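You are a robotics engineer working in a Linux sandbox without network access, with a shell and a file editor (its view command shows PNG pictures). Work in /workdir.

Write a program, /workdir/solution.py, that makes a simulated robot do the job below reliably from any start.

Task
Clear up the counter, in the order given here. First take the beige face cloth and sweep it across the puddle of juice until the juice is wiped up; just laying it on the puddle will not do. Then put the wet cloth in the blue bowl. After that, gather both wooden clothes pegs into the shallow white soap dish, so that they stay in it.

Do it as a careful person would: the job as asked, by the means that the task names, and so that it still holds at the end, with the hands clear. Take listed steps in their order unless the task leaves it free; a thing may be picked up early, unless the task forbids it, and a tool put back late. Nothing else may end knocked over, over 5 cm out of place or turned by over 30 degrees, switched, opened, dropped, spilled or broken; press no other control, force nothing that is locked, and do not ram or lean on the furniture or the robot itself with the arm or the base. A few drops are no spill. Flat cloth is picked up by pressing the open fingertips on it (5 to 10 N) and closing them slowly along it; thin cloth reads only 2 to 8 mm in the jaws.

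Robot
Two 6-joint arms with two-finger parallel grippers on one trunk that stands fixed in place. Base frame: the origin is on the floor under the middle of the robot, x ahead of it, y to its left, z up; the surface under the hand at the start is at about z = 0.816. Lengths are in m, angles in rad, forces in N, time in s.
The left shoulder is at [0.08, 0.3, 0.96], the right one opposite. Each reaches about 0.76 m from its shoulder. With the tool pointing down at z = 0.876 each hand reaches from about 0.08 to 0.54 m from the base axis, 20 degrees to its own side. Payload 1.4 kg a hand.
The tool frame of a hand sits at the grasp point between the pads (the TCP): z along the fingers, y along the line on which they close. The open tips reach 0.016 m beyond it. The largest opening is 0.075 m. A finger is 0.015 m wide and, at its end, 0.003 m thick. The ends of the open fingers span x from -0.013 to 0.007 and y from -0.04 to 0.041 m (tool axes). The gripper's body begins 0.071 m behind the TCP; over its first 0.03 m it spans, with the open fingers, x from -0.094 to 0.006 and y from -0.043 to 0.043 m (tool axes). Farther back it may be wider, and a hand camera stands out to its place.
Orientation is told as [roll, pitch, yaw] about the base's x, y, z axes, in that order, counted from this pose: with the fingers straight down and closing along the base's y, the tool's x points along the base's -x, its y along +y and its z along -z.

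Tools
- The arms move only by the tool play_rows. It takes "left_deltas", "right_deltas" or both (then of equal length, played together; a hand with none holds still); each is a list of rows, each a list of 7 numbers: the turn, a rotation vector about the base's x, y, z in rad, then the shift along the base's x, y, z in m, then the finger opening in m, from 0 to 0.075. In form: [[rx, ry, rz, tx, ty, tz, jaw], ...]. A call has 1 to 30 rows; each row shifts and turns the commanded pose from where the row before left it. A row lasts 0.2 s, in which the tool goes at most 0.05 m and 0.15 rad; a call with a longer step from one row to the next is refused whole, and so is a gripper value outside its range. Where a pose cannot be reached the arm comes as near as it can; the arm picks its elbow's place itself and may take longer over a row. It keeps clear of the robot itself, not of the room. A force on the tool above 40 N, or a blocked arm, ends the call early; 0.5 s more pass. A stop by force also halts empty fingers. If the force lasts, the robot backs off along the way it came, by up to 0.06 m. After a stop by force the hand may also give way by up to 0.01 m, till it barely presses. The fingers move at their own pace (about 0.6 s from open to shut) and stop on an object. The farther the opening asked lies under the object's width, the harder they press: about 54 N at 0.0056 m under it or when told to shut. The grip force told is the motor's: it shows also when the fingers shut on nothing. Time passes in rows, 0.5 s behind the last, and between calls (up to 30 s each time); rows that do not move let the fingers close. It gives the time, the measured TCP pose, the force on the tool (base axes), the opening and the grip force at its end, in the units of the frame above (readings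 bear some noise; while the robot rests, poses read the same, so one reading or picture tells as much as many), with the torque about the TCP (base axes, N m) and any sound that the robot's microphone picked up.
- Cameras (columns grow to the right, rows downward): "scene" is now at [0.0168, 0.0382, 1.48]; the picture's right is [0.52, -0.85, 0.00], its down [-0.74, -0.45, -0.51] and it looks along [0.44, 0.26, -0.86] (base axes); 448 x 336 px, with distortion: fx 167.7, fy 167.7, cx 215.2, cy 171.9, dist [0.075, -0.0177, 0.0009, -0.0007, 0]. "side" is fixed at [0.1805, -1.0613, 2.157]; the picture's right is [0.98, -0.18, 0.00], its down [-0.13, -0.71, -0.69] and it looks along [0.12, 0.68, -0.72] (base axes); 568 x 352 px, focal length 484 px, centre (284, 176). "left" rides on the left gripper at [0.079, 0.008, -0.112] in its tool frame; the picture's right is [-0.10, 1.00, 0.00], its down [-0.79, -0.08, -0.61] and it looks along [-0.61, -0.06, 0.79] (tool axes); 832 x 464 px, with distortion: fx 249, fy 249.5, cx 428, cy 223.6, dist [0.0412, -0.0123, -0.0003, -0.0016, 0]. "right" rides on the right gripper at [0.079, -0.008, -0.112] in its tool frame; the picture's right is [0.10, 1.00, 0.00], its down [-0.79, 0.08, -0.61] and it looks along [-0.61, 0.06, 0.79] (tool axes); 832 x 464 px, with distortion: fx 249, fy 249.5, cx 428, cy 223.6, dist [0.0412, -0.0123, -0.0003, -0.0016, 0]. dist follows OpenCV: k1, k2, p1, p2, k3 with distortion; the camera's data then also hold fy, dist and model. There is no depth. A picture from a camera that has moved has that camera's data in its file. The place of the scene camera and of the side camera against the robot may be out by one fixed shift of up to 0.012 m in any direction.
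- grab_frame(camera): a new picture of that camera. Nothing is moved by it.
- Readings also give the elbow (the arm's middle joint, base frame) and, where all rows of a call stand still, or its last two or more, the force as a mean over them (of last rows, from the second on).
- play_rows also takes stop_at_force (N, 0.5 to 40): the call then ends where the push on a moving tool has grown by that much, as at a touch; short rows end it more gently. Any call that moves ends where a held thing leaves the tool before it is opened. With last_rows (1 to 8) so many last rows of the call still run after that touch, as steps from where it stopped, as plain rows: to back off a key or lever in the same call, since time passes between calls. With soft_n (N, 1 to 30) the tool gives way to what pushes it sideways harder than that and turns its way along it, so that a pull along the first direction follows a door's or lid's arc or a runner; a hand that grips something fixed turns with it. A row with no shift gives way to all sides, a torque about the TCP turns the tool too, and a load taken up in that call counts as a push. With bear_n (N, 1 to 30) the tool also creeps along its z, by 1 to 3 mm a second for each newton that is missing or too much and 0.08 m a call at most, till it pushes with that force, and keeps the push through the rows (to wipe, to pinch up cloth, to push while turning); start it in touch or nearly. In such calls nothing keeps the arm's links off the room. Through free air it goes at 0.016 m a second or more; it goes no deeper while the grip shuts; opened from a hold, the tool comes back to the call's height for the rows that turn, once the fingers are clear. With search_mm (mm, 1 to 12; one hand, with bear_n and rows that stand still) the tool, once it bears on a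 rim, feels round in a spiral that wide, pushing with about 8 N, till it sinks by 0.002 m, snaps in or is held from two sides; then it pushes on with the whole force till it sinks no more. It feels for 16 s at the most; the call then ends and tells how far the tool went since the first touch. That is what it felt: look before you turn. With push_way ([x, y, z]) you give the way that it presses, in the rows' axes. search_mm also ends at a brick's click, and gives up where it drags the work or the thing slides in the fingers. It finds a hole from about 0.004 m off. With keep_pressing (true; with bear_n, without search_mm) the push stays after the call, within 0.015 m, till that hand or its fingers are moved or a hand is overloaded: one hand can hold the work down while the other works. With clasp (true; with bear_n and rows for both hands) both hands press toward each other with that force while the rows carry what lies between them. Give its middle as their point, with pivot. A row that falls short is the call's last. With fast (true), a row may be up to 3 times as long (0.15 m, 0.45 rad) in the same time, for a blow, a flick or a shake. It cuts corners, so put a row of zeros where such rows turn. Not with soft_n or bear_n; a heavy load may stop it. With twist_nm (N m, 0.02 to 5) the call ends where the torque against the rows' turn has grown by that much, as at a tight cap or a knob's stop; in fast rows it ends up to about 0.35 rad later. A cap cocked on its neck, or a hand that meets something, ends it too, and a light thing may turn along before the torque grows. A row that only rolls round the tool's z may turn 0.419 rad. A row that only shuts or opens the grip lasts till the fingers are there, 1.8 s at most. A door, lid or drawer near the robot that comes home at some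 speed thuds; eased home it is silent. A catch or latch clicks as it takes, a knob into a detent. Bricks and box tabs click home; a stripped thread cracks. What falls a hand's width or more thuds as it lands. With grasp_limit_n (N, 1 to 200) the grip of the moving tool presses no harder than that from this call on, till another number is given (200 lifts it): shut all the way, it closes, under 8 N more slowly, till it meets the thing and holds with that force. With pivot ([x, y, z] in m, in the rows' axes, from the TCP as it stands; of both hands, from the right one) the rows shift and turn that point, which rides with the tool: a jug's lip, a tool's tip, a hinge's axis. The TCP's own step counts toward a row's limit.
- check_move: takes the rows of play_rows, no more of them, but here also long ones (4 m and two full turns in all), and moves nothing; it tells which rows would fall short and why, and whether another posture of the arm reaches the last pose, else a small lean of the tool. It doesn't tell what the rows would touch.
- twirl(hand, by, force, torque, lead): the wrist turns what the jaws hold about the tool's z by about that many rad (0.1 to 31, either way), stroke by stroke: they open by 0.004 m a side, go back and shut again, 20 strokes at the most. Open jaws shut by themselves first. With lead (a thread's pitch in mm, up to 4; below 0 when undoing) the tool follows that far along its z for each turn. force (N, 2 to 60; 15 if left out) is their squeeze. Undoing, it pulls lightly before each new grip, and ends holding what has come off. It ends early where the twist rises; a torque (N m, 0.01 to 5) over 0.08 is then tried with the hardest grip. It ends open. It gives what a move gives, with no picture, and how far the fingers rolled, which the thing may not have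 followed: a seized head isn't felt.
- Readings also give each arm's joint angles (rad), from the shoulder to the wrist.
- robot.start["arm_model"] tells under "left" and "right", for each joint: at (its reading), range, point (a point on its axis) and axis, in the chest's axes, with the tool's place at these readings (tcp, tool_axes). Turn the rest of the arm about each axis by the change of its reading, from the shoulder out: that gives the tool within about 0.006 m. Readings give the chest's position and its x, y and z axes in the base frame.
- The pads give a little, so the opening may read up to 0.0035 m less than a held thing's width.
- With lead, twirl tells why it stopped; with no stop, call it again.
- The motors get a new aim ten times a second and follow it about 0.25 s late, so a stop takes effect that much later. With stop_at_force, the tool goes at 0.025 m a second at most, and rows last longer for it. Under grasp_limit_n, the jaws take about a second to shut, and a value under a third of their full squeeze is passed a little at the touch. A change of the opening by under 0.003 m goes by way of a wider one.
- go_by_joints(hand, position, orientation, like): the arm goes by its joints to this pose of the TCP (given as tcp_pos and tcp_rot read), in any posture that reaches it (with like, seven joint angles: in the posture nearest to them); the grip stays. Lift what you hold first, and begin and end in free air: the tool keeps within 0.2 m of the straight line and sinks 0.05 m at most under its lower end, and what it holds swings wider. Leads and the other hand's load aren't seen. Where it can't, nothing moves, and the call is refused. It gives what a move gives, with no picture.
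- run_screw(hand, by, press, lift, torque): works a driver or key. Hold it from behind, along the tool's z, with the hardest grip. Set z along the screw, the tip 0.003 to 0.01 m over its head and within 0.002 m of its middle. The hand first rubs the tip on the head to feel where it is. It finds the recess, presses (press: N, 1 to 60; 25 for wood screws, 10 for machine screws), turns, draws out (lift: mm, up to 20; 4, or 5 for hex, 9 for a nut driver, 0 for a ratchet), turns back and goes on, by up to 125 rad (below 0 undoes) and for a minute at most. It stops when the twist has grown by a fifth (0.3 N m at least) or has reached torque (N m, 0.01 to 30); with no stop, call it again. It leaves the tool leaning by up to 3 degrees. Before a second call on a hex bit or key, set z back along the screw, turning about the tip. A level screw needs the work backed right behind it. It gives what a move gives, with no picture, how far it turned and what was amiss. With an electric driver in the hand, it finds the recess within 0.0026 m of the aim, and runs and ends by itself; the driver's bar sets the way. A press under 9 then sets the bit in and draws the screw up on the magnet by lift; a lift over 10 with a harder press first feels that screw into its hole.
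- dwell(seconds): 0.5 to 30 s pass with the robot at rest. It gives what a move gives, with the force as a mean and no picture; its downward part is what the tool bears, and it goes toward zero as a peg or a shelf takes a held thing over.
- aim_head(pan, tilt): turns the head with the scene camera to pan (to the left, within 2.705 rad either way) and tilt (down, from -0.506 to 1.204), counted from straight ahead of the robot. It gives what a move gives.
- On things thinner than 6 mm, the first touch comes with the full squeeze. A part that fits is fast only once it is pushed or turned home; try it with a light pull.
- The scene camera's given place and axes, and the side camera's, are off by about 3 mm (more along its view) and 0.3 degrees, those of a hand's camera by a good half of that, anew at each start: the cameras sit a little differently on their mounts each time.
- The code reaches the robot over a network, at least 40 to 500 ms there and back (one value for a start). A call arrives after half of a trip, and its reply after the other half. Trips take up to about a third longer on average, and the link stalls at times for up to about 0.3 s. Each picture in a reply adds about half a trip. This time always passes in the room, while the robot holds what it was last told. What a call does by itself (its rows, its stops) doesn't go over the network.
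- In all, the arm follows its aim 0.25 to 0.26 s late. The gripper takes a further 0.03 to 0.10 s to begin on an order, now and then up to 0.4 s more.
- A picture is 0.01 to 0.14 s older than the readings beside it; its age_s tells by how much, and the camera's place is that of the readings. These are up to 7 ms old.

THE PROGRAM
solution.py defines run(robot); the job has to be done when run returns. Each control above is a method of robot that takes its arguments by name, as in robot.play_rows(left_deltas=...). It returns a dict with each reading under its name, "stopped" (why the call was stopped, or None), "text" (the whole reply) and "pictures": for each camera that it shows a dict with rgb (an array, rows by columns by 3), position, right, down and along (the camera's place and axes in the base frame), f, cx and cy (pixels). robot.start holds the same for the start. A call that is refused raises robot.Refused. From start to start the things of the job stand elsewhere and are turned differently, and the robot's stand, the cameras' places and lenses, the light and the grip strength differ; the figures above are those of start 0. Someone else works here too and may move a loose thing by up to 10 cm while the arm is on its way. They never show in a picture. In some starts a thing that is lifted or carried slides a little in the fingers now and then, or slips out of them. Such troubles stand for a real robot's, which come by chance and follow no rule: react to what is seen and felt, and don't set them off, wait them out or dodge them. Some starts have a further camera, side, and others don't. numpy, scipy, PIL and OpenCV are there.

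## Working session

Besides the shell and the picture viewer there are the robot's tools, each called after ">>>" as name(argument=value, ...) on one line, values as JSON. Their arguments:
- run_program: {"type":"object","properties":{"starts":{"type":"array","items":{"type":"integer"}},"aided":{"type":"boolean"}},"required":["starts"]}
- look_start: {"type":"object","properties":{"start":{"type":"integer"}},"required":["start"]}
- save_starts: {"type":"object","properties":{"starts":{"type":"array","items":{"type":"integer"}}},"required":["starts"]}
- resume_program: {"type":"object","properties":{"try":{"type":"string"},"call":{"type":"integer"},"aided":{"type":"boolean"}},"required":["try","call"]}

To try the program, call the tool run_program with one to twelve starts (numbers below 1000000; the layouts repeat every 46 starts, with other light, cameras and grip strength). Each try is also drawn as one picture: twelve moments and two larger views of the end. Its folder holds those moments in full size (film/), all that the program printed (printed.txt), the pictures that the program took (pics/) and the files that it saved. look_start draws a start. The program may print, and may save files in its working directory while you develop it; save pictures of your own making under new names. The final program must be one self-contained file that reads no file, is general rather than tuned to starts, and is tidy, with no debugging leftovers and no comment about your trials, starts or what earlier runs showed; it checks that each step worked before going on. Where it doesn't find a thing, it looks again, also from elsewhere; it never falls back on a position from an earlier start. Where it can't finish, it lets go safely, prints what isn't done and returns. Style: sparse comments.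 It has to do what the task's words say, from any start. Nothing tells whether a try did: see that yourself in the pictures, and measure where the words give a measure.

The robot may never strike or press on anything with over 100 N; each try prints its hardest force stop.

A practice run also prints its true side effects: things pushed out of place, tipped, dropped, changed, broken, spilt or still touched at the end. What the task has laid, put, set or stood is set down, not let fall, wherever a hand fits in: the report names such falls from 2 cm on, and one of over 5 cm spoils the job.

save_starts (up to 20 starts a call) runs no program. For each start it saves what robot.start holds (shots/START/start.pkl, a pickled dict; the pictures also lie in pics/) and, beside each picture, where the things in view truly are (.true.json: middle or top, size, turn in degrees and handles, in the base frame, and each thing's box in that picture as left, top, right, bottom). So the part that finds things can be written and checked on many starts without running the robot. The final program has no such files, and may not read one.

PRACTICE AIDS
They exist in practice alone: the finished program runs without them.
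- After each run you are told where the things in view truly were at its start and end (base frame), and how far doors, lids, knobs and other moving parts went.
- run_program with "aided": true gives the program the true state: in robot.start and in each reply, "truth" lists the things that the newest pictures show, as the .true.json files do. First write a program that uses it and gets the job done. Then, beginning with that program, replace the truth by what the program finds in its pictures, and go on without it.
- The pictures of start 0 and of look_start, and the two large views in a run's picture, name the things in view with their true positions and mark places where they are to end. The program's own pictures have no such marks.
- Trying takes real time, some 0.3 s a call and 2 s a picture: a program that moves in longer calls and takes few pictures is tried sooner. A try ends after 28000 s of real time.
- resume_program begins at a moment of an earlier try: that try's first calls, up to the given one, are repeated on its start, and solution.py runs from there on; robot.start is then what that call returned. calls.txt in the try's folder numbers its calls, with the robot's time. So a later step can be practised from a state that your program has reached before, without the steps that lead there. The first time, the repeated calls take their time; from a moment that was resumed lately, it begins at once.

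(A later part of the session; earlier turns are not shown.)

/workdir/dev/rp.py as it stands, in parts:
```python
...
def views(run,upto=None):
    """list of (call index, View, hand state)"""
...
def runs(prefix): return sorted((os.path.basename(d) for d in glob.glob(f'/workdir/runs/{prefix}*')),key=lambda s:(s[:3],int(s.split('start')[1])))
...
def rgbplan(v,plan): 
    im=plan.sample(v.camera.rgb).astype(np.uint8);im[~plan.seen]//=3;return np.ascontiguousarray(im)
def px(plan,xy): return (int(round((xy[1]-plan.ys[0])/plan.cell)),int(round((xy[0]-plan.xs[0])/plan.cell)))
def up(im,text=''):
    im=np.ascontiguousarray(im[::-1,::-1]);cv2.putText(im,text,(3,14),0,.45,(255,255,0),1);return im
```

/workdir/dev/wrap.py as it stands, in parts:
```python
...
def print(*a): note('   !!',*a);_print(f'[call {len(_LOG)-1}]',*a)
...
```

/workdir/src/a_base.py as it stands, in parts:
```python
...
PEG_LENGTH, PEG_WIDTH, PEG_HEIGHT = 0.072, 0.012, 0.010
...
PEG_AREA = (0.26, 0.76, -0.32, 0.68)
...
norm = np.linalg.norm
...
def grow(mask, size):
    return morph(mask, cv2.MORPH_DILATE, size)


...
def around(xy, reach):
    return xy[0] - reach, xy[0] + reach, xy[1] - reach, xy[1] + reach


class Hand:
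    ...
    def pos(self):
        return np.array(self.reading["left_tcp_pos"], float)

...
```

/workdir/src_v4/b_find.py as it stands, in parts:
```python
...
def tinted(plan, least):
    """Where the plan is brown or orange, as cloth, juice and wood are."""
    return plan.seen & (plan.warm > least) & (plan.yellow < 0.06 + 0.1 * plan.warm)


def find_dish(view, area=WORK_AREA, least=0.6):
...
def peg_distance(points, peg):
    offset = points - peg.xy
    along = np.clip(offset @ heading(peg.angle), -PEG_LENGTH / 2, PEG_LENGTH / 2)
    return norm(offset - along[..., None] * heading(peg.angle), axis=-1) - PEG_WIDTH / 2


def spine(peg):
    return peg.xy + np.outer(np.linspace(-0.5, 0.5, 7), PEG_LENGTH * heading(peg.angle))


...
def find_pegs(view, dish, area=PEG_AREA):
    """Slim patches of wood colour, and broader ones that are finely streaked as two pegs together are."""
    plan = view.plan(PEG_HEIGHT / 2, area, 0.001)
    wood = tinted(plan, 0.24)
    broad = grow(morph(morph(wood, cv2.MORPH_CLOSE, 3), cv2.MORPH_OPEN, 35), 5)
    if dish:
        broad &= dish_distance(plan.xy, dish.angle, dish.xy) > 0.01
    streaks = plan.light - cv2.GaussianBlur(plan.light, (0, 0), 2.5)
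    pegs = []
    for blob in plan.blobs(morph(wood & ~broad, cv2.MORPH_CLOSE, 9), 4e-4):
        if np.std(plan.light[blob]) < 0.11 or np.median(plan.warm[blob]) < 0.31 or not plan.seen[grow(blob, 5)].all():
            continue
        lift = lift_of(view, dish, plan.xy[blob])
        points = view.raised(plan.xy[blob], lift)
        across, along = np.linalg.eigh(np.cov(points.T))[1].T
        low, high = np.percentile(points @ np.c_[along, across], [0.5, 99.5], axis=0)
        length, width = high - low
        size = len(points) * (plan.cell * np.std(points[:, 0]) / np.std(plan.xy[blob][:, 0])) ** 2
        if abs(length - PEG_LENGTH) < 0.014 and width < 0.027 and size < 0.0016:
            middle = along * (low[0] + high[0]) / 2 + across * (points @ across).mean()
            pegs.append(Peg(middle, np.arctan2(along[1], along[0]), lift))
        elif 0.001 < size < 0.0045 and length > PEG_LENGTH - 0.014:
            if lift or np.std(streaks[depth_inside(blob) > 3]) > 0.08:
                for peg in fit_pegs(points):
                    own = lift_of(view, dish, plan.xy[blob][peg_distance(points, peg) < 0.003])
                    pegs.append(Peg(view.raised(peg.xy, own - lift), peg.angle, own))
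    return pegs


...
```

```bash
cd /workdir; cat src/c_plan.py
```

```text
def lattice(*spans):
    return np.array(list(product(*(np.linspace(low, high, int((high - low) / 0.016) + 2) for low, high in spans))))


BODY = np.r_[lattice((-0.094, 0.006), (-0.044, 0.044), (-0.101, -0.071)),
             lattice((0.06, 0.097), (-0.012, 0.028), (-0.135, -0.097)),
             lattice((-0.085, 0.0), (-0.045, 0.045), (-0.2, -0.17))]
PAD = np.array([-0.003, 0.0, 0.012])
WRIST, WRIST_SWING = np.array([-0.043, 0.0, -0.167]), deg(106)
LOAD = PAD + lattice((-0.04, 0.04), (0, 0), (0, 0))

# hold is the tool's rotation at no yaw, slide the pads' distance from the peg's middle
Grip = namedtuple("Grip", "yaw hold slide opening")
# the fingertips come down at entry, to that height, and go on by way of start to end
Push = namedtuple("Push", "entry start end height rot")


def finger_points(opening):
    corners = np.stack(hand_parts(opening)[:2]).reshape(2, 3, 4, 3)
    steps = np.linspace(0, 1, 5)[:, None, None, None, None]
    return (corners[:, :-1] * (1 - steps) + corners[:, 1:] * steps).reshape(-1, 3)


def tips_at(xy, height, rot, opening=0.0):
    """Where the TCP is when the pads are over xy and the lowest fingertip is at that height."""
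    return at(xy - (rot @ PAD)[:2], height - (finger_points(opening) @ rot[2]).min())


class Room:
    """What is known of the counter: pegs are the loose ones, laid those in the dish, front the nearest x in use."""

    def __init__(self, arm):
        self.arm, self.front = arm, np.inf
        self.wall = self.dish = self.dish_home = self.bowl = self.cloth = self.puddle = None
        self.pegs, self.laid, self.juice, self.clutter = [], [], [], np.zeros((0, 2))

    def shift_dish(self, dish):
        swing = (dish.angle - self.dish.angle + np.pi / 2) % np.pi - np.pi / 2
        self.laid = [Peg(dish.xy + turn(swing * UP)[:2, :2] @ (peg.xy - self.dish.xy), peg.angle + swing, IN_DISH)
                     for peg in self.laid]
        self.dish = dish

    def sort_pegs(self, view, dish):
        """The pegs that the view shows loose, and those that it shows within the dish's rim."""
        pegs = [peg for peg in find_pegs(view, dish)
                if not self.bowl or norm(view.raised(peg.xy, BOWL_HEIGHT) - self.bowl.xy) > BOWL_RADIUS or peg.lift]
        return [peg for peg in pegs if peg.lift != IN_DISH], [peg for peg in pegs if peg.lift == IN_DISH]

    def wrist_side(self, pos, rot):
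        """The greatest y of the wrist's motor, which stands out in line with the forearm."""
        wrist = pos + rot @ WRIST
        return wrist[1] + 0.075 * np.sin(self.arm.bearing(wrist)) + 0.029

    def clearance(self, pos, rot, opening, dish=True, pegs=()):
        body = pos + BODY @ rot.T
        tips = finger_points(opening) if opening else np.r_[finger_points(0), LOAD]
        points = np.r_[body, pos + tips @ rot.T]
        flat, height = points[:, :2], points[:, 2] - COUNTER
        gaps = [(self.wall or np.inf) - np.r_[flat[:, 1], self.wrist_side(pos, rot)], body[:, 2] - COUNTER]
        gaps += [np.maximum(peg_distance(flat, peg) + 0.004, height - PEG_HEIGHT - peg.lift) for peg in pegs]
        if self.bowl:
            gaps.append(np.maximum(norm(flat - self.bowl.xy, axis=1) - BOWL_RADIUS, height - BOWL_HEIGHT - 0.01))
        if self.dish and dish:
            gaps.append(np.maximum(dish_distance(flat, self.dish.angle, self.dish.xy), height - DISH_HEIGHT))
        return min(gap.min() for gap in gaps)


def plan_route(hand, room, pos, rot, height, step):
    """Up, across and down, by the lowest and straightest way that keeps clear of the wall and the bowl."""
    here, here_rot = hand.goal
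    first, last = hand.posture(here, here_rot), hand.posture(pos, rot)
    best = (-np.inf, None)
    for lift, inset in product((0, 0.04, 0.08), (0, 0.16)):
        start, end = (np.r_[point[:2], max(point[2], COUNTER + height + lift)] for point in (here, pos))
        limit = [np.inf, (room.wall or np.inf) - inset, np.inf]
        way = [(start, first), (np.minimum(start, limit), first),
               (np.minimum(end, limit), last), (end, last), (pos, last)]
        try:
            course = hand.course([(point, hand.rotation(point, posture)) for point, posture in way], step)
        except Setback:
            continue
        poses = [hand.goal, *course]
        gaps = np.array([room.clearance(*pose, hand.jaw, dish=False) for pose in poses])
        ends = np.array([min(norm(point[:2] - here[:2]), norm(point[:2] - pos[:2])) for point, _ in poses])
        spare = (gaps - np.minimum(min(gaps[0], gaps[-1], 0.012) - 0.002 + 0.4 * ends, 0.035)).min()
        if spare > best[0]:
            best = spare, course
        if spare >= 0:
            break
    if best[0] < -0.025:
        raise Setback("there is no clear way for the hand")
    return best[1]


def plan_pinch(hand, room, cloth):
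    """A place for the fingertips a little inside the middle of the cloth's near edge, and the tool's rotation."""
    plan, mask = cloth
    points = plan.xy[mask]
    flat = len(points) * plan.cell ** 2 > 0.028
    wish = (points.min(0) + points.max(0)) / 2 - [0.085 * flat, 0]
    depth = depth_inside(mask | ~plan.seen & grow(mask, plan.cells(0.06)))[::4, ::4] * plan.cell
    usable = mask[::4, ::4] & (depth > 0.012)
    spots = plan.xy[::4, ::4][usable]
    costs = norm(spots - wish, axis=1) + 3 * np.maximum(0.03 - depth[usable], 0)
    leans = (30, 34, 38, 42, 46, 20, 10) if flat else (10, 20, 30, 38, 44)
    for spot in spots[np.argsort(costs)][:150]:
        for twist, lean in product((0, -20, 20), leans):
            rot = attitude(hand.arm.bearing(spot) + deg(twist), deg(lean))
            pos = tips_at(spot, 0.003, rot)
            if room.clearance(pos, rot, 0.06) > 0.008 and hand.reaches(pos + 0.015 * UP, rot):
                return spot, rot
    raise Setback("the cloth is out of reach")


def dish_gap(dish, peg):
    return dish_distance(spine(peg), dish.angle, dish.xy).min()


def nudge(peg, dish, end, yaw):
    """How far a stroke that ends there would push the peg toward the counter's front edge or against the dish."""
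    offsets = spine(peg) - end
    ahead, beside = offsets @ heading(yaw), np.abs(offsets @ heading(yaw + np.pi / 2))
    push = np.max(np.clip(ahead + 0.025, 0, 0.05) * np.clip(2 - beside / 0.03, 0, 1))
    closing = min(dish_gap(dish, peg), 0.025) - dish_gap(dish, peg._replace(xy=peg.xy - push * heading(yaw)))
    return push * np.cos(yaw) + 2 * max(closing, 0)


def plan_stroke(hand, room, juice):
    """Start, end and tool rotation of a stroke over the main patch that keeps the trailing cloth off other things."""
    juice = juice[max(cKDTree(juice).query_ball_point(juice[::3], 0.06), key=len)]
    trail = lattice((0, 1), (-0.065, 0.065))[::3]
    clutter = cKDTree(np.r_[room.clutter, [[9, 9]]])
    options = []
    for yaw, slant in product(deg(np.arange(-90, 91, 10)), (0, -0.012, 0.012)):
        back, side = heading(yaw), heading(yaw + np.pi / 2)
        line = side * (np.mean(np.percentile(juice @ side, [3, 97])) + slant)
        start = line + back * ((juice @ back).max() + 0.02)
        end = line + back * ((juice @ back).min() - 0.03)
        front = end - 0.025 * back
        swept = front + trail[:, :1] * (start + 0.12 * back - front) + trail[:, 1:] * side
        cost = 4 * np.mean(dish_distance(swept, room.dish.angle, room.dish.xy) < 0)
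        cost += 4 * np.mean(norm(swept - room.bowl.xy, axis=1) < BOWL_RADIUS)
        cost += 4 * np.mean(swept[:, 1] > room.wall) + 2 * np.mean(clutter.query(swept)[0] < 0.008)
        for peg in room.pegs:
            cost += 3 * np.mean(peg_distance(swept, peg) < 0.006) + 10 * nudge(peg, room.dish, end, yaw)
            cost += 6 * max(0, 0.015 - peg_distance(np.linspace(start, end, 20), peg).min())
        options.append((cost + 0.08 * abs(yaw) + 3 * abs(slant), yaw, start, end))
    for _, yaw, start, end in sorted(options, key=lambda option: option[0]):
        for lean, bank in product((28, 36, 18), (0, -12, 12)):
            rot = attitude(yaw, deg(lean), deg(bank))
            places = [tips_at(xy, 0.004, rot) for xy in np.linspace(start, end, 5)]
            if all(room.clearance(pos, rot, 0.005) > 0.008 and hand.reaches(pos, rot) for pos in places):
                return start, end, rot
    raise Setback("no stroke over the juice is in reach")


def plan_drop(hand, room, hold, slide):
    """Cost, place of the pads and tool rotation for laying a held peg in the dish."""
    dish, lying = room.dish, [peg for peg in room.laid + room.pegs if peg.lift]
    offsets = kernel_grid(0.024, 0.004).reshape(-1, 2)
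    outline = np.r_[BODY, finger_points(0.024)] - PAD
    options = []
    bearing = hand.arm.bearing(dish.xy)
    for yaw in bearing + deg(np.arange(-102, 103, 6)):
        spines = spine(Peg(dish.xy + offsets[:, None], yaw))
        spots = dish.xy + offsets + slide * heading(yaw)
        inset = -dish_distance(spines, dish.angle, dish.xy).max(1)
        if lying:
            gap = np.min([peg_distance(spines, peg).min(1) for peg in lying], axis=0) - PEG_WIDTH / 2
        else:
            gap = np.abs(offsets @ heading(yaw + np.pi / 2)) + 0.004
        cost = 3000 * np.maximum(0.022 - inset, 0) + 2500 * np.maximum(0.016 - gap, 0) + 200 * norm(offsets, axis=1)
        for lean, bank in product((0, -7, 7, 14), (0, -8, 8, -16, 16, -24, 24)):
            rot = turn(yaw * UP) @ turn([deg(bank), 0, 0]) @ turn([0, -deg(lean), 0]) @ hold
            bulk = max((outline @ rot[1]).max(), room.wrist_side(at(dish.xy, 0) - rot @ PAD, rot) - dish.xy[1])
            free = (spots[:, 1] + bulk < room.wall - 0.012) & (inset > 0.005)
            if free.any():
                best = np.argmin(np.where(free, cost, np.inf))
                effort = 1.5 * abs(lean) + 0.6 * abs(bank) + 2 * abs(yaw - bearing)
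                options.append((cost[best] + effort, spots[best], rot))
    for cost, spot, rot in sorted(options, key=lambda option: option[0]):
        pos = tips_at(spot, 0.01, rot)
        if room.clearance(pos, rot, 0.024, dish=False) > 0.008 and hand.reaches(pos + 0.03 * UP, rot):
            return cost, spot, rot
    return None


def swing_of(hand, xy, yaw):
    return (yaw - hand.arm.bearing(xy) + np.pi) % (2 * np.pi) - np.pi


def plan_grip(hand, room, peg, others):
    """A grip on the peg with which it can then be laid in the dish, or None."""
    stances = [(twist, 0) for twist in (0, -12, 12, -24, 24)] + [(0, slide) for slide in (-0.012, 0.012, -0.024, 0.024)]
    options = []
    for flip, (twist, slide), lean, bank, opening in product((0, 180), stances, (0, 10, 20, 30, -10),
                                                             (0, -8, 8, -16, 16, -24, 24), (0.04, 0.026)):
        yaw = peg.angle + deg(flip + twist)
        swing = abs(swing_of(hand, peg.xy, yaw))
        cost = 1.2 * (abs(twist) + abs(bank)) + 0.3 * abs(lean) + 3 * swing
        cost += 1500 * abs(slide) + 1000 * (0.04 - opening)
        if swing < WRIST_SWING:
            options.append((cost, yaw, lean, bank, slide, opening))
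    drops, best = {}, (np.inf, None)
    for cost, yaw, lean, bank, slide, opening in sorted(options):
        if cost >= best[0]:
            break
        hold, key = attitude(0, deg(lean), deg(bank)), (lean, bank, slide)
        rot, xy = turn(yaw * UP) @ hold, peg.xy + slide * heading(yaw)
        gaps = (room.clearance(tips_at(xy, peg.lift, rot, width), rot, width, not peg.lift, others + room.laid)
                for width in (opening, 0.02))
        if all(gap > 0.006 for gap in gaps) and hand.reaches(tips_at(xy, 0.03, rot), rot):
            if key not in drops:
                drops[key] = plan_drop(hand, room, hold, slide)
            if drops[key] and cost + drops[key][0] < best[0]:
                best = cost + drops[key][0], Grip(yaw, hold, slide, opening)
    return best[1]


def dish_may_move(room, dish, others):
    grid = dish.xy + kernel_grid(0.08, 0.004).reshape(-1, 2)
    area = grid[dish_distance(grid, dish.angle, dish.xy) < 0]
    return (norm(dish.xy - room.dish_home) < 0.032 and dish.xy[0] > min(room.front + 0.03, room.dish.xy[0] - 0.001)
            and (area[:, 1].max() < room.wall - 0.006 or dish.xy[1] < room.dish.xy[1] + 0.001)
            and norm(area - room.bowl.xy, axis=1).min() > BOWL_RADIUS
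            and all(dish_gap(dish, peg) > min(0.02, dish_gap(room.dish, peg) - 0.001) for peg in others))


def plan_draw(hand, room, peg, others):
    """A push from inside that draws the dish a little way off a peg lying against it, or None."""
    dish, options = room.dish, []
    for length, angle in product((0.015, 0.025), deg(np.arange(0, 360, 15))):
        way = heading(angle)
        goal = dish._replace(xy=dish.xy + length * way)
        gain = min(dish_gap(goal, peg), 0.025) - dish_gap(dish, peg)
        if gain < -0.001 or not dish_may_move(room, goal, others):
            continue
        ray = dish.xy + np.outer(np.arange(0, 0.06, 0.002), way)
        start = ray[dish_distance(ray, dish.angle, dish.xy) < -0.021][-1]
        end = start + (length + 0.01) * way
        for twist, lean, bank in product((0, -45, 45, -90), (0, 12), (0, 12, 24)):
            rot = attitude(hand.arm.bearing(start) + deg(twist), deg(lean), deg(bank))
            first, last = tips_at(start, IN_DISH, rot), tips_at(end, IN_DISH, rot)
            gap = min(room.clearance(first, rot, 0.004, False, room.laid), room.clearance(last, rot, 0.004, False))
            if gap > 0.005 and hand.reaches(last + 0.03 * UP, rot):
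                spare = dish_distance(spine(peg), goal.angle, goal.xy).max()
                options.append((0.3 * length - gain - 0.3 * spare, goal, Push(start, start, end, IN_DISH, rot)))
                break
    for _, goal, push in sorted(options, key=lambda option: option[0])[:6]:
        after = copy(room)
        after.shift_dish(goal)
        if plan_grip(hand, after, peg._replace(lift=0), others):
            return push
    return None


def plan_shove(hand, room, peg, others, tries):
    """A push along the peg's length to where it can be gripped, aimed more squarely at it with each try."""
    yaws = [yaw for yaw in peg.angle + deg([-90, 90]) if abs(swing_of(hand, peg.xy, yaw)) < WRIST_SWING]
    for length, way in product((0.03, 0.05, 0.07, 0.09), (0, np.pi)):
        along, options = heading(peg.angle + way), []
        goal = Peg(peg.xy + length * along, peg.angle)
        too_near = goal.xy[0] < min(room.front + 0.015, peg.xy[0] - 0.01)
        if too_near or dish_gap(room.dish, goal) < -0.014 or not plan_grip(hand, room, goal, others):
            continue
        for yaw, lean, bank, offset, detour in product(yaws, (0, 15, 30, -10), (0, -15, 15),
                                                       (0, -0.005, 0.005), (0, -0.02, 0.02)):
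            rot, side = attitude(yaw, deg(lean), deg(bank)), heading(yaw)
            start, end = peg.xy - 0.045 * along + offset * side, goal.xy - 0.02 * along + offset * side
            entry = start - 0.012 * along + detour * side
            places = [tips_at(xy, 0, rot) for xy in (entry, *np.linspace(start, end, 4))]
            gaps = [room.clearance(pos, rot, 0.001, pegs=others) for pos in places]
            if gaps[0] > 0.008 and min(gaps) > -0.012 and hand.reaches(places[-1] + 0.03 * UP, rot):
                cost = (0.3 + tries) * abs(offset) + 0.1 * abs(detour) - min(*gaps, 0.003)
                options.append((cost, Push(entry, start - 0.2 * detour * side, end - 0.2 * detour * side, 0, rot)))
        if options:
            return min(options, key=lambda option: option[0])[1]
    raise Setback("a peg can't be got at where it lies")
```

```bash
cd /workdir; cat src/d_job.py; cat mk.sh dev/wrap.py
```

```text
LOOKOUTS = [((0.32, 0.22, 1.04), 0, 12), ((0.39, 0.20, 1.08), 0, 22), ((0.49, 0.30, 1.03), 0, 30),
            ((0.38, 0.02, 1.04), -15, 20), ((0.33, 0.33, 1.04), 0, 14), ((0.42, 0.14, 1.02), 25, 25)]
CLOTH_CLEAR, CLOTH_OVER_BOWL = 0.25, 0.32
FEW_DROPS, TRACE = 8, 0.04


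class Job:
    def __init__(self, robot):
        self.robot, self.hand = robot, Hand(robot)
        self.room = Room(self.hand.arm)
        self.rest_pose, self.setbacks, self.strokes, self.stowings, self.pushes = None, 0, 0, 0, 0
        self.surveyed, self.wiped, self.in_bowl, self.missed = False, False, 0, []
        self.hand.view(robot.start["pictures"]["left"])

    def work(self, step, done, tries):
        """Look, and take the step anew until a look shows that it is done."""
        for left in range(tries, -1, -1):
            try:
                if not self.surveyed:
                    self.survey()
                if done() or not left:
                    return
                self.surveyed = False
                step()
            except (Setback, self.robot.Refused) as trouble:
                print(f"Setback: {trouble}")
                self.setbacks += 1
                self.let_go()

    def holding(self):
        return self.hand.jaw == 0 and self.hand.opening > 0.0012

    def let_go(self):
        """Set down whatever is still held, where it lay or else right below, and draw the hand up."""
        hand = self.hand
        for pose in (self.rest_pose, (at(hand.pos, 0.03), hand.goal[1])):
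            with suppress(Setback, self.robot.Refused):
                if pose and self.holding():
                    self.travel(*pose, step=0.02)
                    break
        with suppress(Setback, self.robot.Refused):
            hand.set_jaw(max(hand.jaw, min(hand.opening + 0.015, 0.075)))
        with suppress(Setback, self.robot.Refused):
            hand.move((at(hand.target, max(0.14, hand.target[2] - COUNTER)), hand.goal[1]))
        if norm(hand.target - hand.pos) > 0.015:
            hand.take_pose()

    def travel(self, pos, rot, height=0.14, step=0.03, jaw=None):
        self.hand.follow(plan_route(self.hand, self.room, pos, rot, height, step), jaw)

    def carry(self, *poses, step=0.02):
        self.hand.move(*poses, step=step)
        self.check_hold()

    def check_hold(self):
        if not self.holding():
            raise Setback("the load slipped out of the fingers")

    def miss(self, name, xy):
        """A close look failed: call for a new survey, unless one has since shown the thing at that place."""
        if all(norm(xy - earlier) > 0.012 for earlier in self.missed):
            self.missed.append(xy)
            raise Setback(f"the {name} is not seen where it was")

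    def look_from(self, lookout, height=0.14):
        place, yaw, lean = lookout
        self.travel(np.maximum(place, at((-1, -1), height)), attitude(deg(yaw), deg(lean)), height)
        if self.hand.jaw:
            self.hand.set_jaw(0)
        view = self.hand.look()
        self.hand.cast = self.hand.cast or view.cast
        return view

    def seek(self, find, name, height):
        for lookout in LOOKOUTS:
            found = find(self.look_from(lookout, height))
            self.check_hold()
            if found:
                return found
        raise Setback(f"the {name} is not in sight")

    def survey(self):
        """Look the counter over from one place after another until everything is accounted for."""
        room, views, dishes, bowls, loose = self.room, [], [], [], []
        room.cloth, room.laid = None, []
        for lookout in LOOKOUTS:
            view = self.look_from(lookout)
            if self.holding():
                raise Setback("something clings to the fingers")
            views.append(view)
            dish, bowl = find_dish(view), find_bowl(view)
            dishes, bowls = dishes + [dish] * bool(dish), bowls + [bowl] * bool(bowl)
            room.dish = max(dishes, key=lambda seen: seen.score, default=room.dish)
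            room.bowl = max(bowls, key=lambda seen: seen.score, default=room.bowl)
            room.wall = room.wall or find_wall(view)
            pegs, laid = room.sort_pegs(view, dish if dish and norm(dish.xy - room.dish.xy) < 0.02 else room.dish)
            room.laid = max(laid if dish else laid[:1], room.laid, key=len)
            loose += [peg for peg in pegs if apart(peg, loose)]
            room.pegs = [peg for peg in loose if apart(peg, room.laid)]
            cloths = filter(None, [room.cloth, find_cloth(view)])
            room.cloth = max(cloths, key=lambda seen: seen.mask.sum(), default=None)
            room.puddle = find_puddle(view) if room.puddle is None else room.puddle
            if len(views) > 1 and room.bowl and room.puddle is not None:
                cloth_clear = self.judge_cloth(views)
                if cloth_clear and dishes and bowls and room.wall and len(room.pegs + room.laid) > 1:
                    break
        for name in ("dish", "bowl", "wall", "puddle"):
            if getattr(room, name) is None:
                raise Setback(f"the {name} is not in sight")
        room.front = min(room.front, *(thing.xy[0] for thing in (room.dish, room.bowl, *room.pegs)))
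        if room.dish_home is None or norm(room.dish.xy - room.dish_home) > 0.045:
            room.dish_home = room.dish.xy
        if not self.strokes:
            clutter = find_clutter(views[min(2, len(views) - 1)])
            room.clutter = clutter[cKDTree(room.puddle).query(clutter)[0] > 0.015]
        self.surveyed = True

    def judge_cloth(self, views):
        """Note how much of the cloth lies in the bowl and whether the juice is gone; tell if the views suffice."""
        room = self.room
        points = np.concatenate([find_stowed(view, room.bowl) for view in views[:2]])
        self.in_bowl = np.mean(norm(points - room.bowl.xy, axis=1) < BOWL_RADIUS + 0.008) if len(points) > 600 else 0
        juice, share = max((find_juice(view, room.puddle, room.pegs) for view in views), key=lambda sight: sight[1])
        clean = len(juice) < TRACE * len(room.puddle)
        self.wiped = self.strokes > 0 and clean and share > 0.8
        room.juice = room.puddle if not self.strokes else [] if clean else juice
        return share > 0.95 if self.in_bowl > 0.35 else room.cloth and len(views) > 2

    def stowed(self):
        return self.in_bowl > (0.93 if self.stowings < 3 else 0.7)

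    def cloth_done(self):
        return self.wiped and self.stowed()

    def pegs_done(self):
        return len(self.room.laid) > 1 and not self.room.pegs

    def use_cloth(self):
        if self.in_bowl > 0.35:
            self.pinch_in_bowl()
        else:
            self.pinch_on_counter()
        if self.in_bowl <= 0.35 or not self.wiped:
            self.wipe()
        self.stow()

    def pinch_on_counter(self):
        hand, room = self.hand, self.room
        if room.cloth is None:
            raise Setback("the cloth is not in sight")
        spot, rot = plan_pinch(hand, room, room.cloth)
        self.travel(tips_at(spot - 0.03 * heading(hand.arm.bearing(spot)), 0.075, rot), rot, jaw=0.06)
        cloth = find_cloth(hand.look())
        if cloth is None or not still_lies(room.cloth, cloth, spot):
            self.miss("cloth", spot)
        self.pinch(spot, rot, 0.018)

    def pinch_in_bowl(self):
        hand, spot = self.hand, self.room.bowl.xy
        rot = attitude(hand.arm.bearing(spot), deg(10))
        rot = hand.leaned(tips_at(spot, 0.05, rot), rot)
        self.travel(tips_at(spot, 0.13, rot), rot, jaw=0.05)
        self.pinch(spot, rot, 0.04)

    def pinch(self, spot, rot, height):
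        hand = self.hand
        hand.approach(tips_at(spot, height, rot), rot, 0.005)
        hand.press(0.03, 0.021)
        with suppress(Setback):  # a fold that is still forming may be reported as lost
            hand.set_jaw(*np.linspace(hand.jaw, 0, 9)[1:])
        hand.set_jaw(0)
        if not self.holding():
            raise Setback("the fingers shut without the cloth")
        hand.shift(0.03 * UP)
        self.rest_pose = hand.goal
        self.carry((at(hand.target, CLOTH_CLEAR + height - 0.018), rot), step=0.015)

    def wipe(self):
        juice = self.room.juice if len(self.room.juice) else self.juice_left()
        for _ in range(5):
            if len(juice) >= FEW_DROPS:
                self.sweep(juice)
                juice = self.juice_left()

    def sweep(self, juice):
        """Lower the cloth behind the juice and draw it across in a zigzag."""
        start, end, rot = plan_stroke(self.hand, self.room, juice)
        back = (start - end) / norm(start - end)
        line = np.linspace(start, end, int(norm(start - end) / 0.02) + 2)
        line[1:-1] += np.outer(0.02 * (-1) ** np.arange(len(line) - 2), [-back[1], back[0]])
        self.carry((at(start, CLOTH_CLEAR), rot))
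        self.carry((tips_at(start + 0.01 * back, 0.06, rot), rot), (tips_at(start, 0.012, rot), rot), step=0.015)
        self.strokes += 1
        self.carry(*[(tips_at(xy, 0.005, rot), rot) for xy in line], step=0.008)
        self.carry((tips_at(end + 0.01 * back, 0.08, rot), rot), (at(end + 0.05 * back, CLOTH_CLEAR), rot), step=0.015)

    def juice_left(self):
        """Hold the cloth aside and look at the puddle's place."""
        hand, room = self.hand, self.room
        aside = np.minimum(room.puddle.mean(0) + [-0.095, 0.17], [np.inf, room.wall - 0.115])
        for yaw in (0, 20):
            self.carry((at(aside, CLOTH_CLEAR), attitude(deg(yaw), deg(14))))
            view = hand.look()
            pegs = room.sort_pegs(view, room.dish)[0]
            room.pegs = pegs + [peg for peg in room.pegs if apart(peg, pegs)]
            juice, share = find_juice(view, room.puddle, room.pegs, find_held(view, hand.pos))
            if share > 0.85 or len(juice) >= FEW_DROPS:
                break
        return juice

    def dip(self):
        """Hang the cloth into the bowl, making sure of the bowl's place; return the spot and the rotation."""
        hand, room, confirmed = self.hand, self.room, False
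        self.carry((at(hand.target, CLOTH_OVER_BOWL - 0.02), hand.goal[1]))
        for _ in range(4):
            yaw = hand.arm.bearing(room.bowl.xy)
            over, rot = room.bowl.xy - 0.025 * heading(yaw), attitude(yaw, deg(20))
            self.carry((at(over, CLOTH_OVER_BOWL), rot))
            offset = sideways_hang(hand.look(), hand.pos, yaw)
            self.carry((at(over - offset, CLOTH_OVER_BOWL - 0.02), rot), (at(over - offset, 0.145), rot), step=0.012)
            bowl = find_bowl(hand.look())
            found = bowl and norm(bowl.xy - room.bowl.xy) < 0.03
            if found or confirmed:
                room.bowl = bowl if found else room.bowl
                return room.bowl.xy - 0.02 * heading(yaw) - offset / 2, rot
            self.carry((at(over, CLOTH_OVER_BOWL), rot))
            before, room.bowl = room.bowl, self.seek(find_bowl, "bowl", CLOTH_OVER_BOWL - 0.02)
            confirmed = norm(before.xy - room.bowl.xy) < 0.025
        raise Setback("the bowl keeps changing its place")

    def stow(self):
        """Let the cloth down into the bowl, draw in what hangs over the rim, and open only once it rests."""
        hand, room = self.hand, self.room
        spot, rot = self.dip()
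        self.carry((at(spot, 0.06), rot), step=0.012)
        for height in (0.15, 0.19, 0.23):
            outward = find_overhang(hand.look(), room.bowl)
            if outward is None:
                break
            spot = room.bowl.xy - 0.02 * outward
            self.carry((at(spot - 0.025 * outward, height), rot), (at(spot, 0.06), rot), step=0.012)
        self.rest_pose = hand.goal
        hand.set_jaw(*[hand.opening + 0.025] * 2)
        self.stowings += 1
        hand.move((at(hand.target, 0.17), rot))

    def move_peg(self):
        hand, room = self.hand, self.room
        if not room.pegs:
            raise Setback("a peg is not in sight")
        room.pegs.sort(key=lambda peg: -peg.lift)
        peg = room.pegs.pop((self.setbacks + self.pushes // 3) % len(room.pegs))
        for _ in range(3):
            grip = plan_grip(hand, room, peg, room.pegs)
            if grip is None:
                return self.free_peg(peg)
            rot, slide = turn(grip.yaw * UP) @ grip.hold, grip.slide * heading(grip.yaw)
            self.travel(tips_at(peg.xy + slide, 0.075 + peg.lift, rot, grip.opening), rot, 0.12, jaw=grip.opening)
            found = find_pegs(hand.look(), room.dish, around(peg.xy, 0.12))
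            found = [seen for seen in found if norm(seen.xy - peg.xy) < 0.035 and apart(seen, room.pegs + room.laid)]
            if not found:
                self.miss("peg", peg.xy)
            before, peg = peg, min(found, key=lambda seen: norm(seen.xy - peg.xy), default=peg)
            if alike(peg, before):
                break
        self.pick_peg(peg.xy + slide, peg.lift, rot)
        self.lay_peg(grip)

    def touch_down(self, xy, height, rot):
        """Bring the fingertips exactly over xy, then down until they bear on what is at about that height."""
        hand = self.hand
        hand.approach(tips_at(xy, height + 0.016, rot, hand.jaw), rot)
        hand.press(hand.pos[2] - tips_at(xy, height - 0.007, rot, min(hand.jaw, PEG_WIDTH))[2], 0.013)

    def free_peg(self, peg):
        """Make room for the fingers: draw the dish off the peg, or else shove the peg itself."""
        hand, room = self.hand, self.room
        draw = dish_gap(room.dish, peg) < 0.025 and self.pushes % 3 < 2
        push = plan_draw(hand, room, peg, room.pegs) if draw else None
        entry, start, end, height, rot = push or plan_shove(hand, room, peg, room.pegs, self.pushes)
        self.pushes += 1
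        self.travel(tips_at(entry, 0.07, rot), rot, 0.12, jaw=0.004)
        self.touch_down(entry, height, rot)
        hand.shift(np.r_[start - entry, 0.006], 0.005)
        hand.shift(np.r_[end - start, 0], 0.005)
        hand.shift(np.r_[entry - start + 0.008 * (start - end) / norm(start - end), 0])
        hand.shift(0.05 * UP)

    def pick_peg(self, xy, height, rot):
        hand, room = self.hand, self.room
        self.touch_down(xy, height, rot)
        hand.set_jaw(0.02, 0, 0)
        both = 0.02 < hand.opening < 0.025 and not room.laid and dish_distance(xy, room.dish.angle, room.dish.xy) > 0.03
        if not (0.0085 < hand.opening < 0.0135 or both):
            hand.set_jaw(*[min(hand.opening + 0.015, 0.075)] * 2)
            raise Setback("the fingers did not shut on the peg alone")
        self.rest_pose = hand.target + 0.006 * UP, rot
        hand.shift(0.05 * UP)
        self.check_hold()

    def lay_peg(self, grip):
        hand, room, confirmed = self.hand, self.room, False
        for _ in range(4):
            plan = plan_drop(hand, room, grip.hold, grip.slide)
            if plan is None:
                raise Setback("the dish is out of reach")
            _, spot, rot = plan
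            self.travel(tips_at(spot, 0.07, rot), rot, 0.11, step=0.02)
            self.check_hold()
            before, dish = room.dish, find_dish(hand.look(), around(spot, 0.22), 0.42)
            found = dish and alike(dish, before)
            if found or confirmed:
                break
            room.shift_dish(self.seek(find_dish, "dish", 0.14))
            confirmed = alike(room.dish, before)
        else:
            raise Setback("the dish keeps changing its place")
        hand.approach(tips_at(spot + dish.xy - before.xy if found else spot, 0.03, rot), rot)
        hand.press(0.024, 0.011)
        self.rest_pose = hand.goal
        hand.set_jaw(*[hand.opening + 0.011] * 2)
        hand.shift(0.05 * UP)


def run(robot):
    job = Job(robot)
    job.work(job.use_cloth, job.cloth_done, 7)
    if job.strokes and job.in_bowl > 0.5:
        job.work(job.move_peg, job.pegs_done, 12)
    for done, failing in ((job.wiped, "the juice is not wiped up"), (job.stowed(), "the cloth is not in the bowl"),
                          (job.pegs_done(), "the pegs are not both in the dish")):
        if not done:
            print(f"Not done: {failing}")
cd /workdir
cat src/a_base.py src/b_find.py src/c_plan.py src/d_job.py > solution.py
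[ "$1" = final ] || cat dev/wrap.py >> solution.py
python3 -m py_compile solution.py && wc -l solution.py


import pickle as _pk, traceback as _tb
_LOG=[];_TXT=[]
def note(*a): _TXT.append(' '.join(str(np.round(x,4)) if isinstance(x,(np.ndarray,float,np.floating)) else str(x) for x in a))
class _Rec:
    def __init__(s,r): s._r=r;s.start=r.start;s.Refused=r.Refused;_LOG.append(('start',{},r.start))
    def __getattr__(s,n):
        f=getattr(s._r,n)
        def g(**k):
            r=f(**k)
            lite=dict(r);lite['pictures']={c:{a:b for a,b in p.items() if a!='rgb'}|{'png':cv2.imencode('.jpg',p['rgb'],[1,97,cv2.IMWRITE_JPEG_SAMPLING_FACTOR,cv2.IMWRITE_JPEG_SAMPLING_FACTOR_444])[1].tobytes()} for c,p in r.get('pictures',{}).items()}
            _LOG.append((n,k,lite))
            st=[x.name for x in _tb.extract_stack()[:-1] if x.filename.endswith('solution.py') or x.filename=='<string>']
            if 'left_tcp_pos' in r:
                extra=[l[:110] for l in r['text'].split('\n') if not l.startswith(('time_s','left_','right_','chest','head','left joints','right joints'))]
                note(len(_LOG)-1,r['time_s'],'/'.join(st[-4:]),r['left_tcp_pos'],np.degrees(r['left_tcp_rot']).round(),'F',r['left_wrist_force'],'jaw',r['left_opening'],r['left_finger_force'],extra or '')
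            else: note(len(_LOG)-1,n,k if n=='grab_frame' else '','/'.join(st[-4:]))
            return r
        return g
def _spy(name,show):
    f=globals()[name]
    def g(*a,**k):
        r=f(*a,**k);note('   #',name,show(r));return r
    globals()[name]=g
_r3=lambda p:None if p is None else [round(float(x),3) for x in np.hstack(p)]
_spy('find_dish',_r3);_spy('find_bowl',_r3);_spy('find_pegs',lambda r:[_r3(p) for p in r]);_spy('find_juice',lambda r:(len(r[0]),round(float(r[1]),2)))
_spy('plan_draw',lambda r:r and _r3(r[:4]));_spy('plan_shove',lambda r:r and _r3(r[:4]));_spy('sideways_hang',_r3);_spy('find_overhang',_r3);_spy('still_lies',bool)
_sv=Job.survey
def _c(s):
    _sv(s);r=s.room;note('   = survey in_bowl',s.in_bowl,'wiped',s.wiped,'dish',_r3(r.dish),'bowl',_r3(r.bowl),'loose',[_r3(p) for p in r.pegs],'laid',[_r3(p) for p in r.laid])
Job.survey=_c
_print=print
def print(*a): note('   !!',*a);_print(f'[call {len(_LOG)-1}]',*a)
_run=run
def run(robot):
    try: _run(_Rec(robot))
    finally:
        _pk.dump(_LOG,open('log.pkl','wb'));open('notes.txt','w').write('\n'.join(_TXT)+'\n')
```

```bash
cd /workdir; ls -t dev/*.py | head -8; cat $(ls -t dev/*.py | head -1); cat dev/common.py; cat dev/rp.py; ls runs | tail -30
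```

```text
dev/t44.py
dev/t43.py
dev/g5.py
dev/g1.py
dev/t42.py
dev/wrap.py
dev/stage.py
dev/g4.py
from rp import *
import inspect
src=open('/workdir/src/b_find.py').read()
i=src.index('def find_pegs');j=src.index('def find_puddle')
exec(src[i:j].replace('def find_pegs','def find_new').replace('< 0.11 or','< 0.05 or').replace('not plan.seen[grow(blob, 5)].all()','plan.seen[grow(blob, 5)].mean() < 0.97'))
ims=[]
for r in sys.argv[2:]:
  for r in runs(r):
    N=open(f'/workdir/runs/{r}/notes.txt').read()
    dish=None
    for v in views(r)[1:]:
        dish=find_dish(v,PEG_AREA) or dish if v.pos[2]>1.0 and v.opening<.001 else dish
        a=find_pegs(v,dish);b=find_new(v,dish)
        for p in b:
            if all(norm(p.xy-q.xy)>.004 for q in a):
                plan=v.plan(.005+p.lift,around(p.xy,.06),.001);im=rgbplan(v,plan)
                m=tinted(plan,.24)&(peg_distance(plan.xy,p)<.004)
                for e in spine(p)[[0,-1]]: cv2.circle(im,px(plan,e),2,(0,255,0),-1)
                im=up(im,f'{r[9:]} {v.call}');cv2.putText(im,f'{np.std(plan.light[m]):.2f}',(3,114),0,.45,(255,255,0),1);ims.append(im)
pickle.dump(ims,open(sys.argv[1],'wb'))
import pickle,json,glob,os,numpy as np,cv2
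def load(s):
    return pickle.load(open(f'/workdir/shots/{s}/start.pkl','rb'))
def truth(s):
    th={}
    for f in glob.glob(f'/workdir/shots/{s}/pics/*.true.json'):
        for t in json.load(open(f))['things']:
            th[(t['name'],tuple(t['centre']))]=t
    out={}
    for k,t in sorted(th.items()):
        out.setdefault(k[0],[]).append(t)
    return out
def sheet(ims,cols,path):
    h=max(i.shape[0] for i in ims);w=max(i.shape[1] for i in ims)
    rows=(len(ims)+cols-1)//cols
    S=np.zeros((rows*h,cols*w,3),np.uint8)
    for k,i in enumerate(ims):
        S[k//cols*h:k//cols*h+i.shape[0],k%cols*w:k%cols*w+i.shape[1]]=i
    cv2.imwrite(path,S[...,::-1])
def project(p,P):
    P=np.asarray(P,float)
    R=np.array([p['right'],p['down'],p['along']])
    q=(P-np.array(p['position']))@R.T
    x=q[...,0]/q[...,2];y=q[...,1]/q[...,2]
    d=p.get('dist')
    if d is not None:
        k1,k2,p1,p2,k3=d
        r2=x*x+y*y;k=1+k1*r2+k2*r2*r2+k3*r2**3
        x,y=x*k+2*p1*x*y+p2*(r2+2*x*x),y*k+p1*(r2+2*y*y)+2*p2*x*y
    return np.stack([p['f']*x+p['cx'],p.get('fy',p['f'])*y+p['cy']],-1)
def top(p,z=0.816,x0=.25,x1=1.05,y0=-.25,y1=.65,res=.001):
    xs=np.arange(x1,x0,-res);ys=np.arange(y1,y0,-res)
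    X,Y=np.meshgrid(xs,ys,indexing='ij')
    uv=project(p,np.stack([X,Y,np.full_like(X,z)],-1)).astype(np.float32)
    im=cv2.remap(p['rgb'],uv[...,0],uv[...,1],cv2.INTER_CUBIC)
    return im
def grid(im,x0=.25,x1=1.05,y0=-.25,y1=.65,res=.001):
    for x in np.arange(np.ceil(x0*10)/10,x1,.1):
        r=int((x1-x)/res);cv2.line(im,(0,r),(im.shape[1],r),(255,255,0),1);cv2.putText(im,f'{x:.1f}',(0,r-2),0,.4,(255,255,0))
    for y in np.arange(np.ceil(y0*10)/10,y1,.1):
        c=int((y1-y)/res);cv2.line(im,(c,0),(c,im.shape[0]),(255,255,0),1);cv2.putText(im,f'{y:.1f}',(c+2,12),0,.4,(255,255,0))
    return im
import pickle,glob,sys,os
from common import sheet,truth as truth0
for f in sorted(glob.glob('/workdir/src/[a-c]_*.py')): exec(compile(open(f).read(),f,'exec'))
np.set_printoptions(precision=3,suppress=True,linewidth=200)
class Fake:
    pass
def pic(p):
    p=dict(p)
    if 'rgb' not in p: p['rgb']=cv2.imdecode(np.frombuffer(p['png'],np.uint8),1)
    return p
def log(run): return pickle.load(open(glob.glob(f'/workdir/runs/{run}/log.pkl')[0],'rb'))
def views(run,upto=None):
    """list of (call index, View, hand state)"""
    L=log(run);r=Fake();r.start=L[0][2];h=Hand(r);out=[]
    for i,(n,k,rep) in enumerate(L[:upto]):
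        if 'left_tcp_pos' in rep: h.reading=rep
        if 'left' in rep.get('pictures',{}):
            v=h.view(pic(rep['pictures']['left']))
            if len(out)==1: h.cast=v.cast
            v.pos,v.rot,v.call,v.opening=h.pos,h.fix@h.read_rot,i,h.opening
            out.append(v)
    return out
def runs(prefix): return sorted((os.path.basename(d) for d in glob.glob(f'/workdir/runs/{prefix}*')),key=lambda s:(s[:3],int(s.split('start')[1])))
def cached(prefix):
    f=f'/tmp/views_{prefix}.pkl'
    if not os.path.exists(f): pickle.dump({r:views(r) for r in runs(prefix)},open(f,'wb'))
    return pickle.load(open(f,'rb'))
def T(run): return truth0(int(run.split('start')[1])%46)
def rgbplan(v,plan): 
    im=plan.sample(v.camera.rgb).astype(np.uint8);im[~plan.seen]//=3;return np.ascontiguousarray(im)
def px(plan,xy): return (int(round((xy[1]-plan.ys[0])/plan.cell)),int(round((xy[0]-plan.xs[0])/plan.cell)))
def up(im,text=''):
    im=np.ascontiguousarray(im[::-1,::-1]);cv2.putText(im,text,(3,14),0,.45,(255,255,0),1);return im
025_start1026
025_start1027
025_start1028
025_start1029
025_start1030
025_start1031
025_start1032
025_start1033
025_start1034
025_start1035
026_start1036
026_start1037
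026_start1038
026_start1039
026_start1040
026_start1041
026_start1042
026_start1043
026_start1044
026_start1045
026_start1046
026_start1047
027_start1036
027_start1037
027_start1039
027_start1041
027_start1043
027_start1045
027_start1046
027_start1047
```

```bash
cd /workdir; cp -r src src_v5
python3 - <<'E'
p='src/b_find.py';s=open(p).read()
s=s.replace("""        if np.std(plan.light[blob]) < 0.11 or np.median(plan.warm[blob]) < 0.31 or not plan.seen[grow(blob, 5)].all():
            continue
""","""        contrast, in_sight = np.std(plan.light[blob]), plan.seen[grow(blob, 5)].mean()
        if contrast < 0.09 or np.median(plan.warm[blob]) < 0.31 or in_sight < 0.97:
            continue
""")
s=s.replace("""        elif 0.001 < size < 0.0045 and length > PEG_LENGTH - 0.014:
""","""        elif contrast > 0.11 and in_sight == 1 and 0.001 < size < 0.0045 and length > PEG_LENGTH - 0.014:
""")
open(p,'w').write(s)
E
cat > dev/t45.py <<'E'
from rp import *
src=open('/workdir/src_v5/b_find.py').read()
i=src.index('def find_pegs');j=src.index('def find_puddle')
exec(src[i:j].replace('def find_pegs','def find_old'))
ims=[]
for r in sys.argv[2:]:
  for r in runs(r):
    dish=None
    for v in views(r)[1:]:
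        dish=find_dish(v,PEG_AREA) or dish if v.pos[2]>1.0 and v.opening<.001 else dish
        b=find_pegs(v,dish)
        a=find_old(v,dish) if b else []
        for p in b:
            if all(norm(p.xy-q.xy)>.004 for q in a):
                plan=v.plan(.005+p.lift,around(p.xy,.06),.001);im=rgbplan(v,plan)
                m=tinted(plan,.24)&(peg_distance(plan.xy,p)<.004)
                for e in spine(p)[[0,-1]]: cv2.circle(im,px(plan,e),2,(0,255,0),-1)
                im=up(im,f'{r[9:]} {v.call}');cv2.putText(im,f'{np.std(plan.light[m]):.2f}',(3,114),0,.45,(255,255,0),1);ims.append(im)
pickle.dump(ims,open(sys.argv[1],'wb'))
E
cd dev; export OMP_NUM_THREADS=1 OPENBLAS_NUM_THREADS=1
(timeout 560 python3 t45.py /tmp/i1.pkl 024 &  timeout 560 python3 t45.py /tmp/i2.pkl 025 & wait); ls -la /tmp/i?.pkl
```

```text
ls: cannot access '/tmp/i?.pkl': No such file or directory
```

```bash
cd /workdir; python3 - <<'E'
p='src/d_job.py';s=open(p).read()
s=s.replace("""            except (Setback, self.robot.Refused) as trouble:
                print(f"Setback""","""            except (Setback, self.robot.Refused, ValueError, IndexError) as trouble:
                print(f"Setback""")
open(p,'w').write(s)
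E
awk 'length>120' src/*.py; sh mk.sh
cd dev; export OMP_NUM_THREADS=1 OPENBLAS_NUM_THREADS=1
nohup sh -c 'python3 t45.py /tmp/i1.pkl 024 026' > /tmp/o1 2>&1 &
nohup sh -c 'python3 t45.py /tmp/i2.pkl 025' > /tmp/o2 2>&1 &
sleep 1
```

```text
1281 solution.py
```

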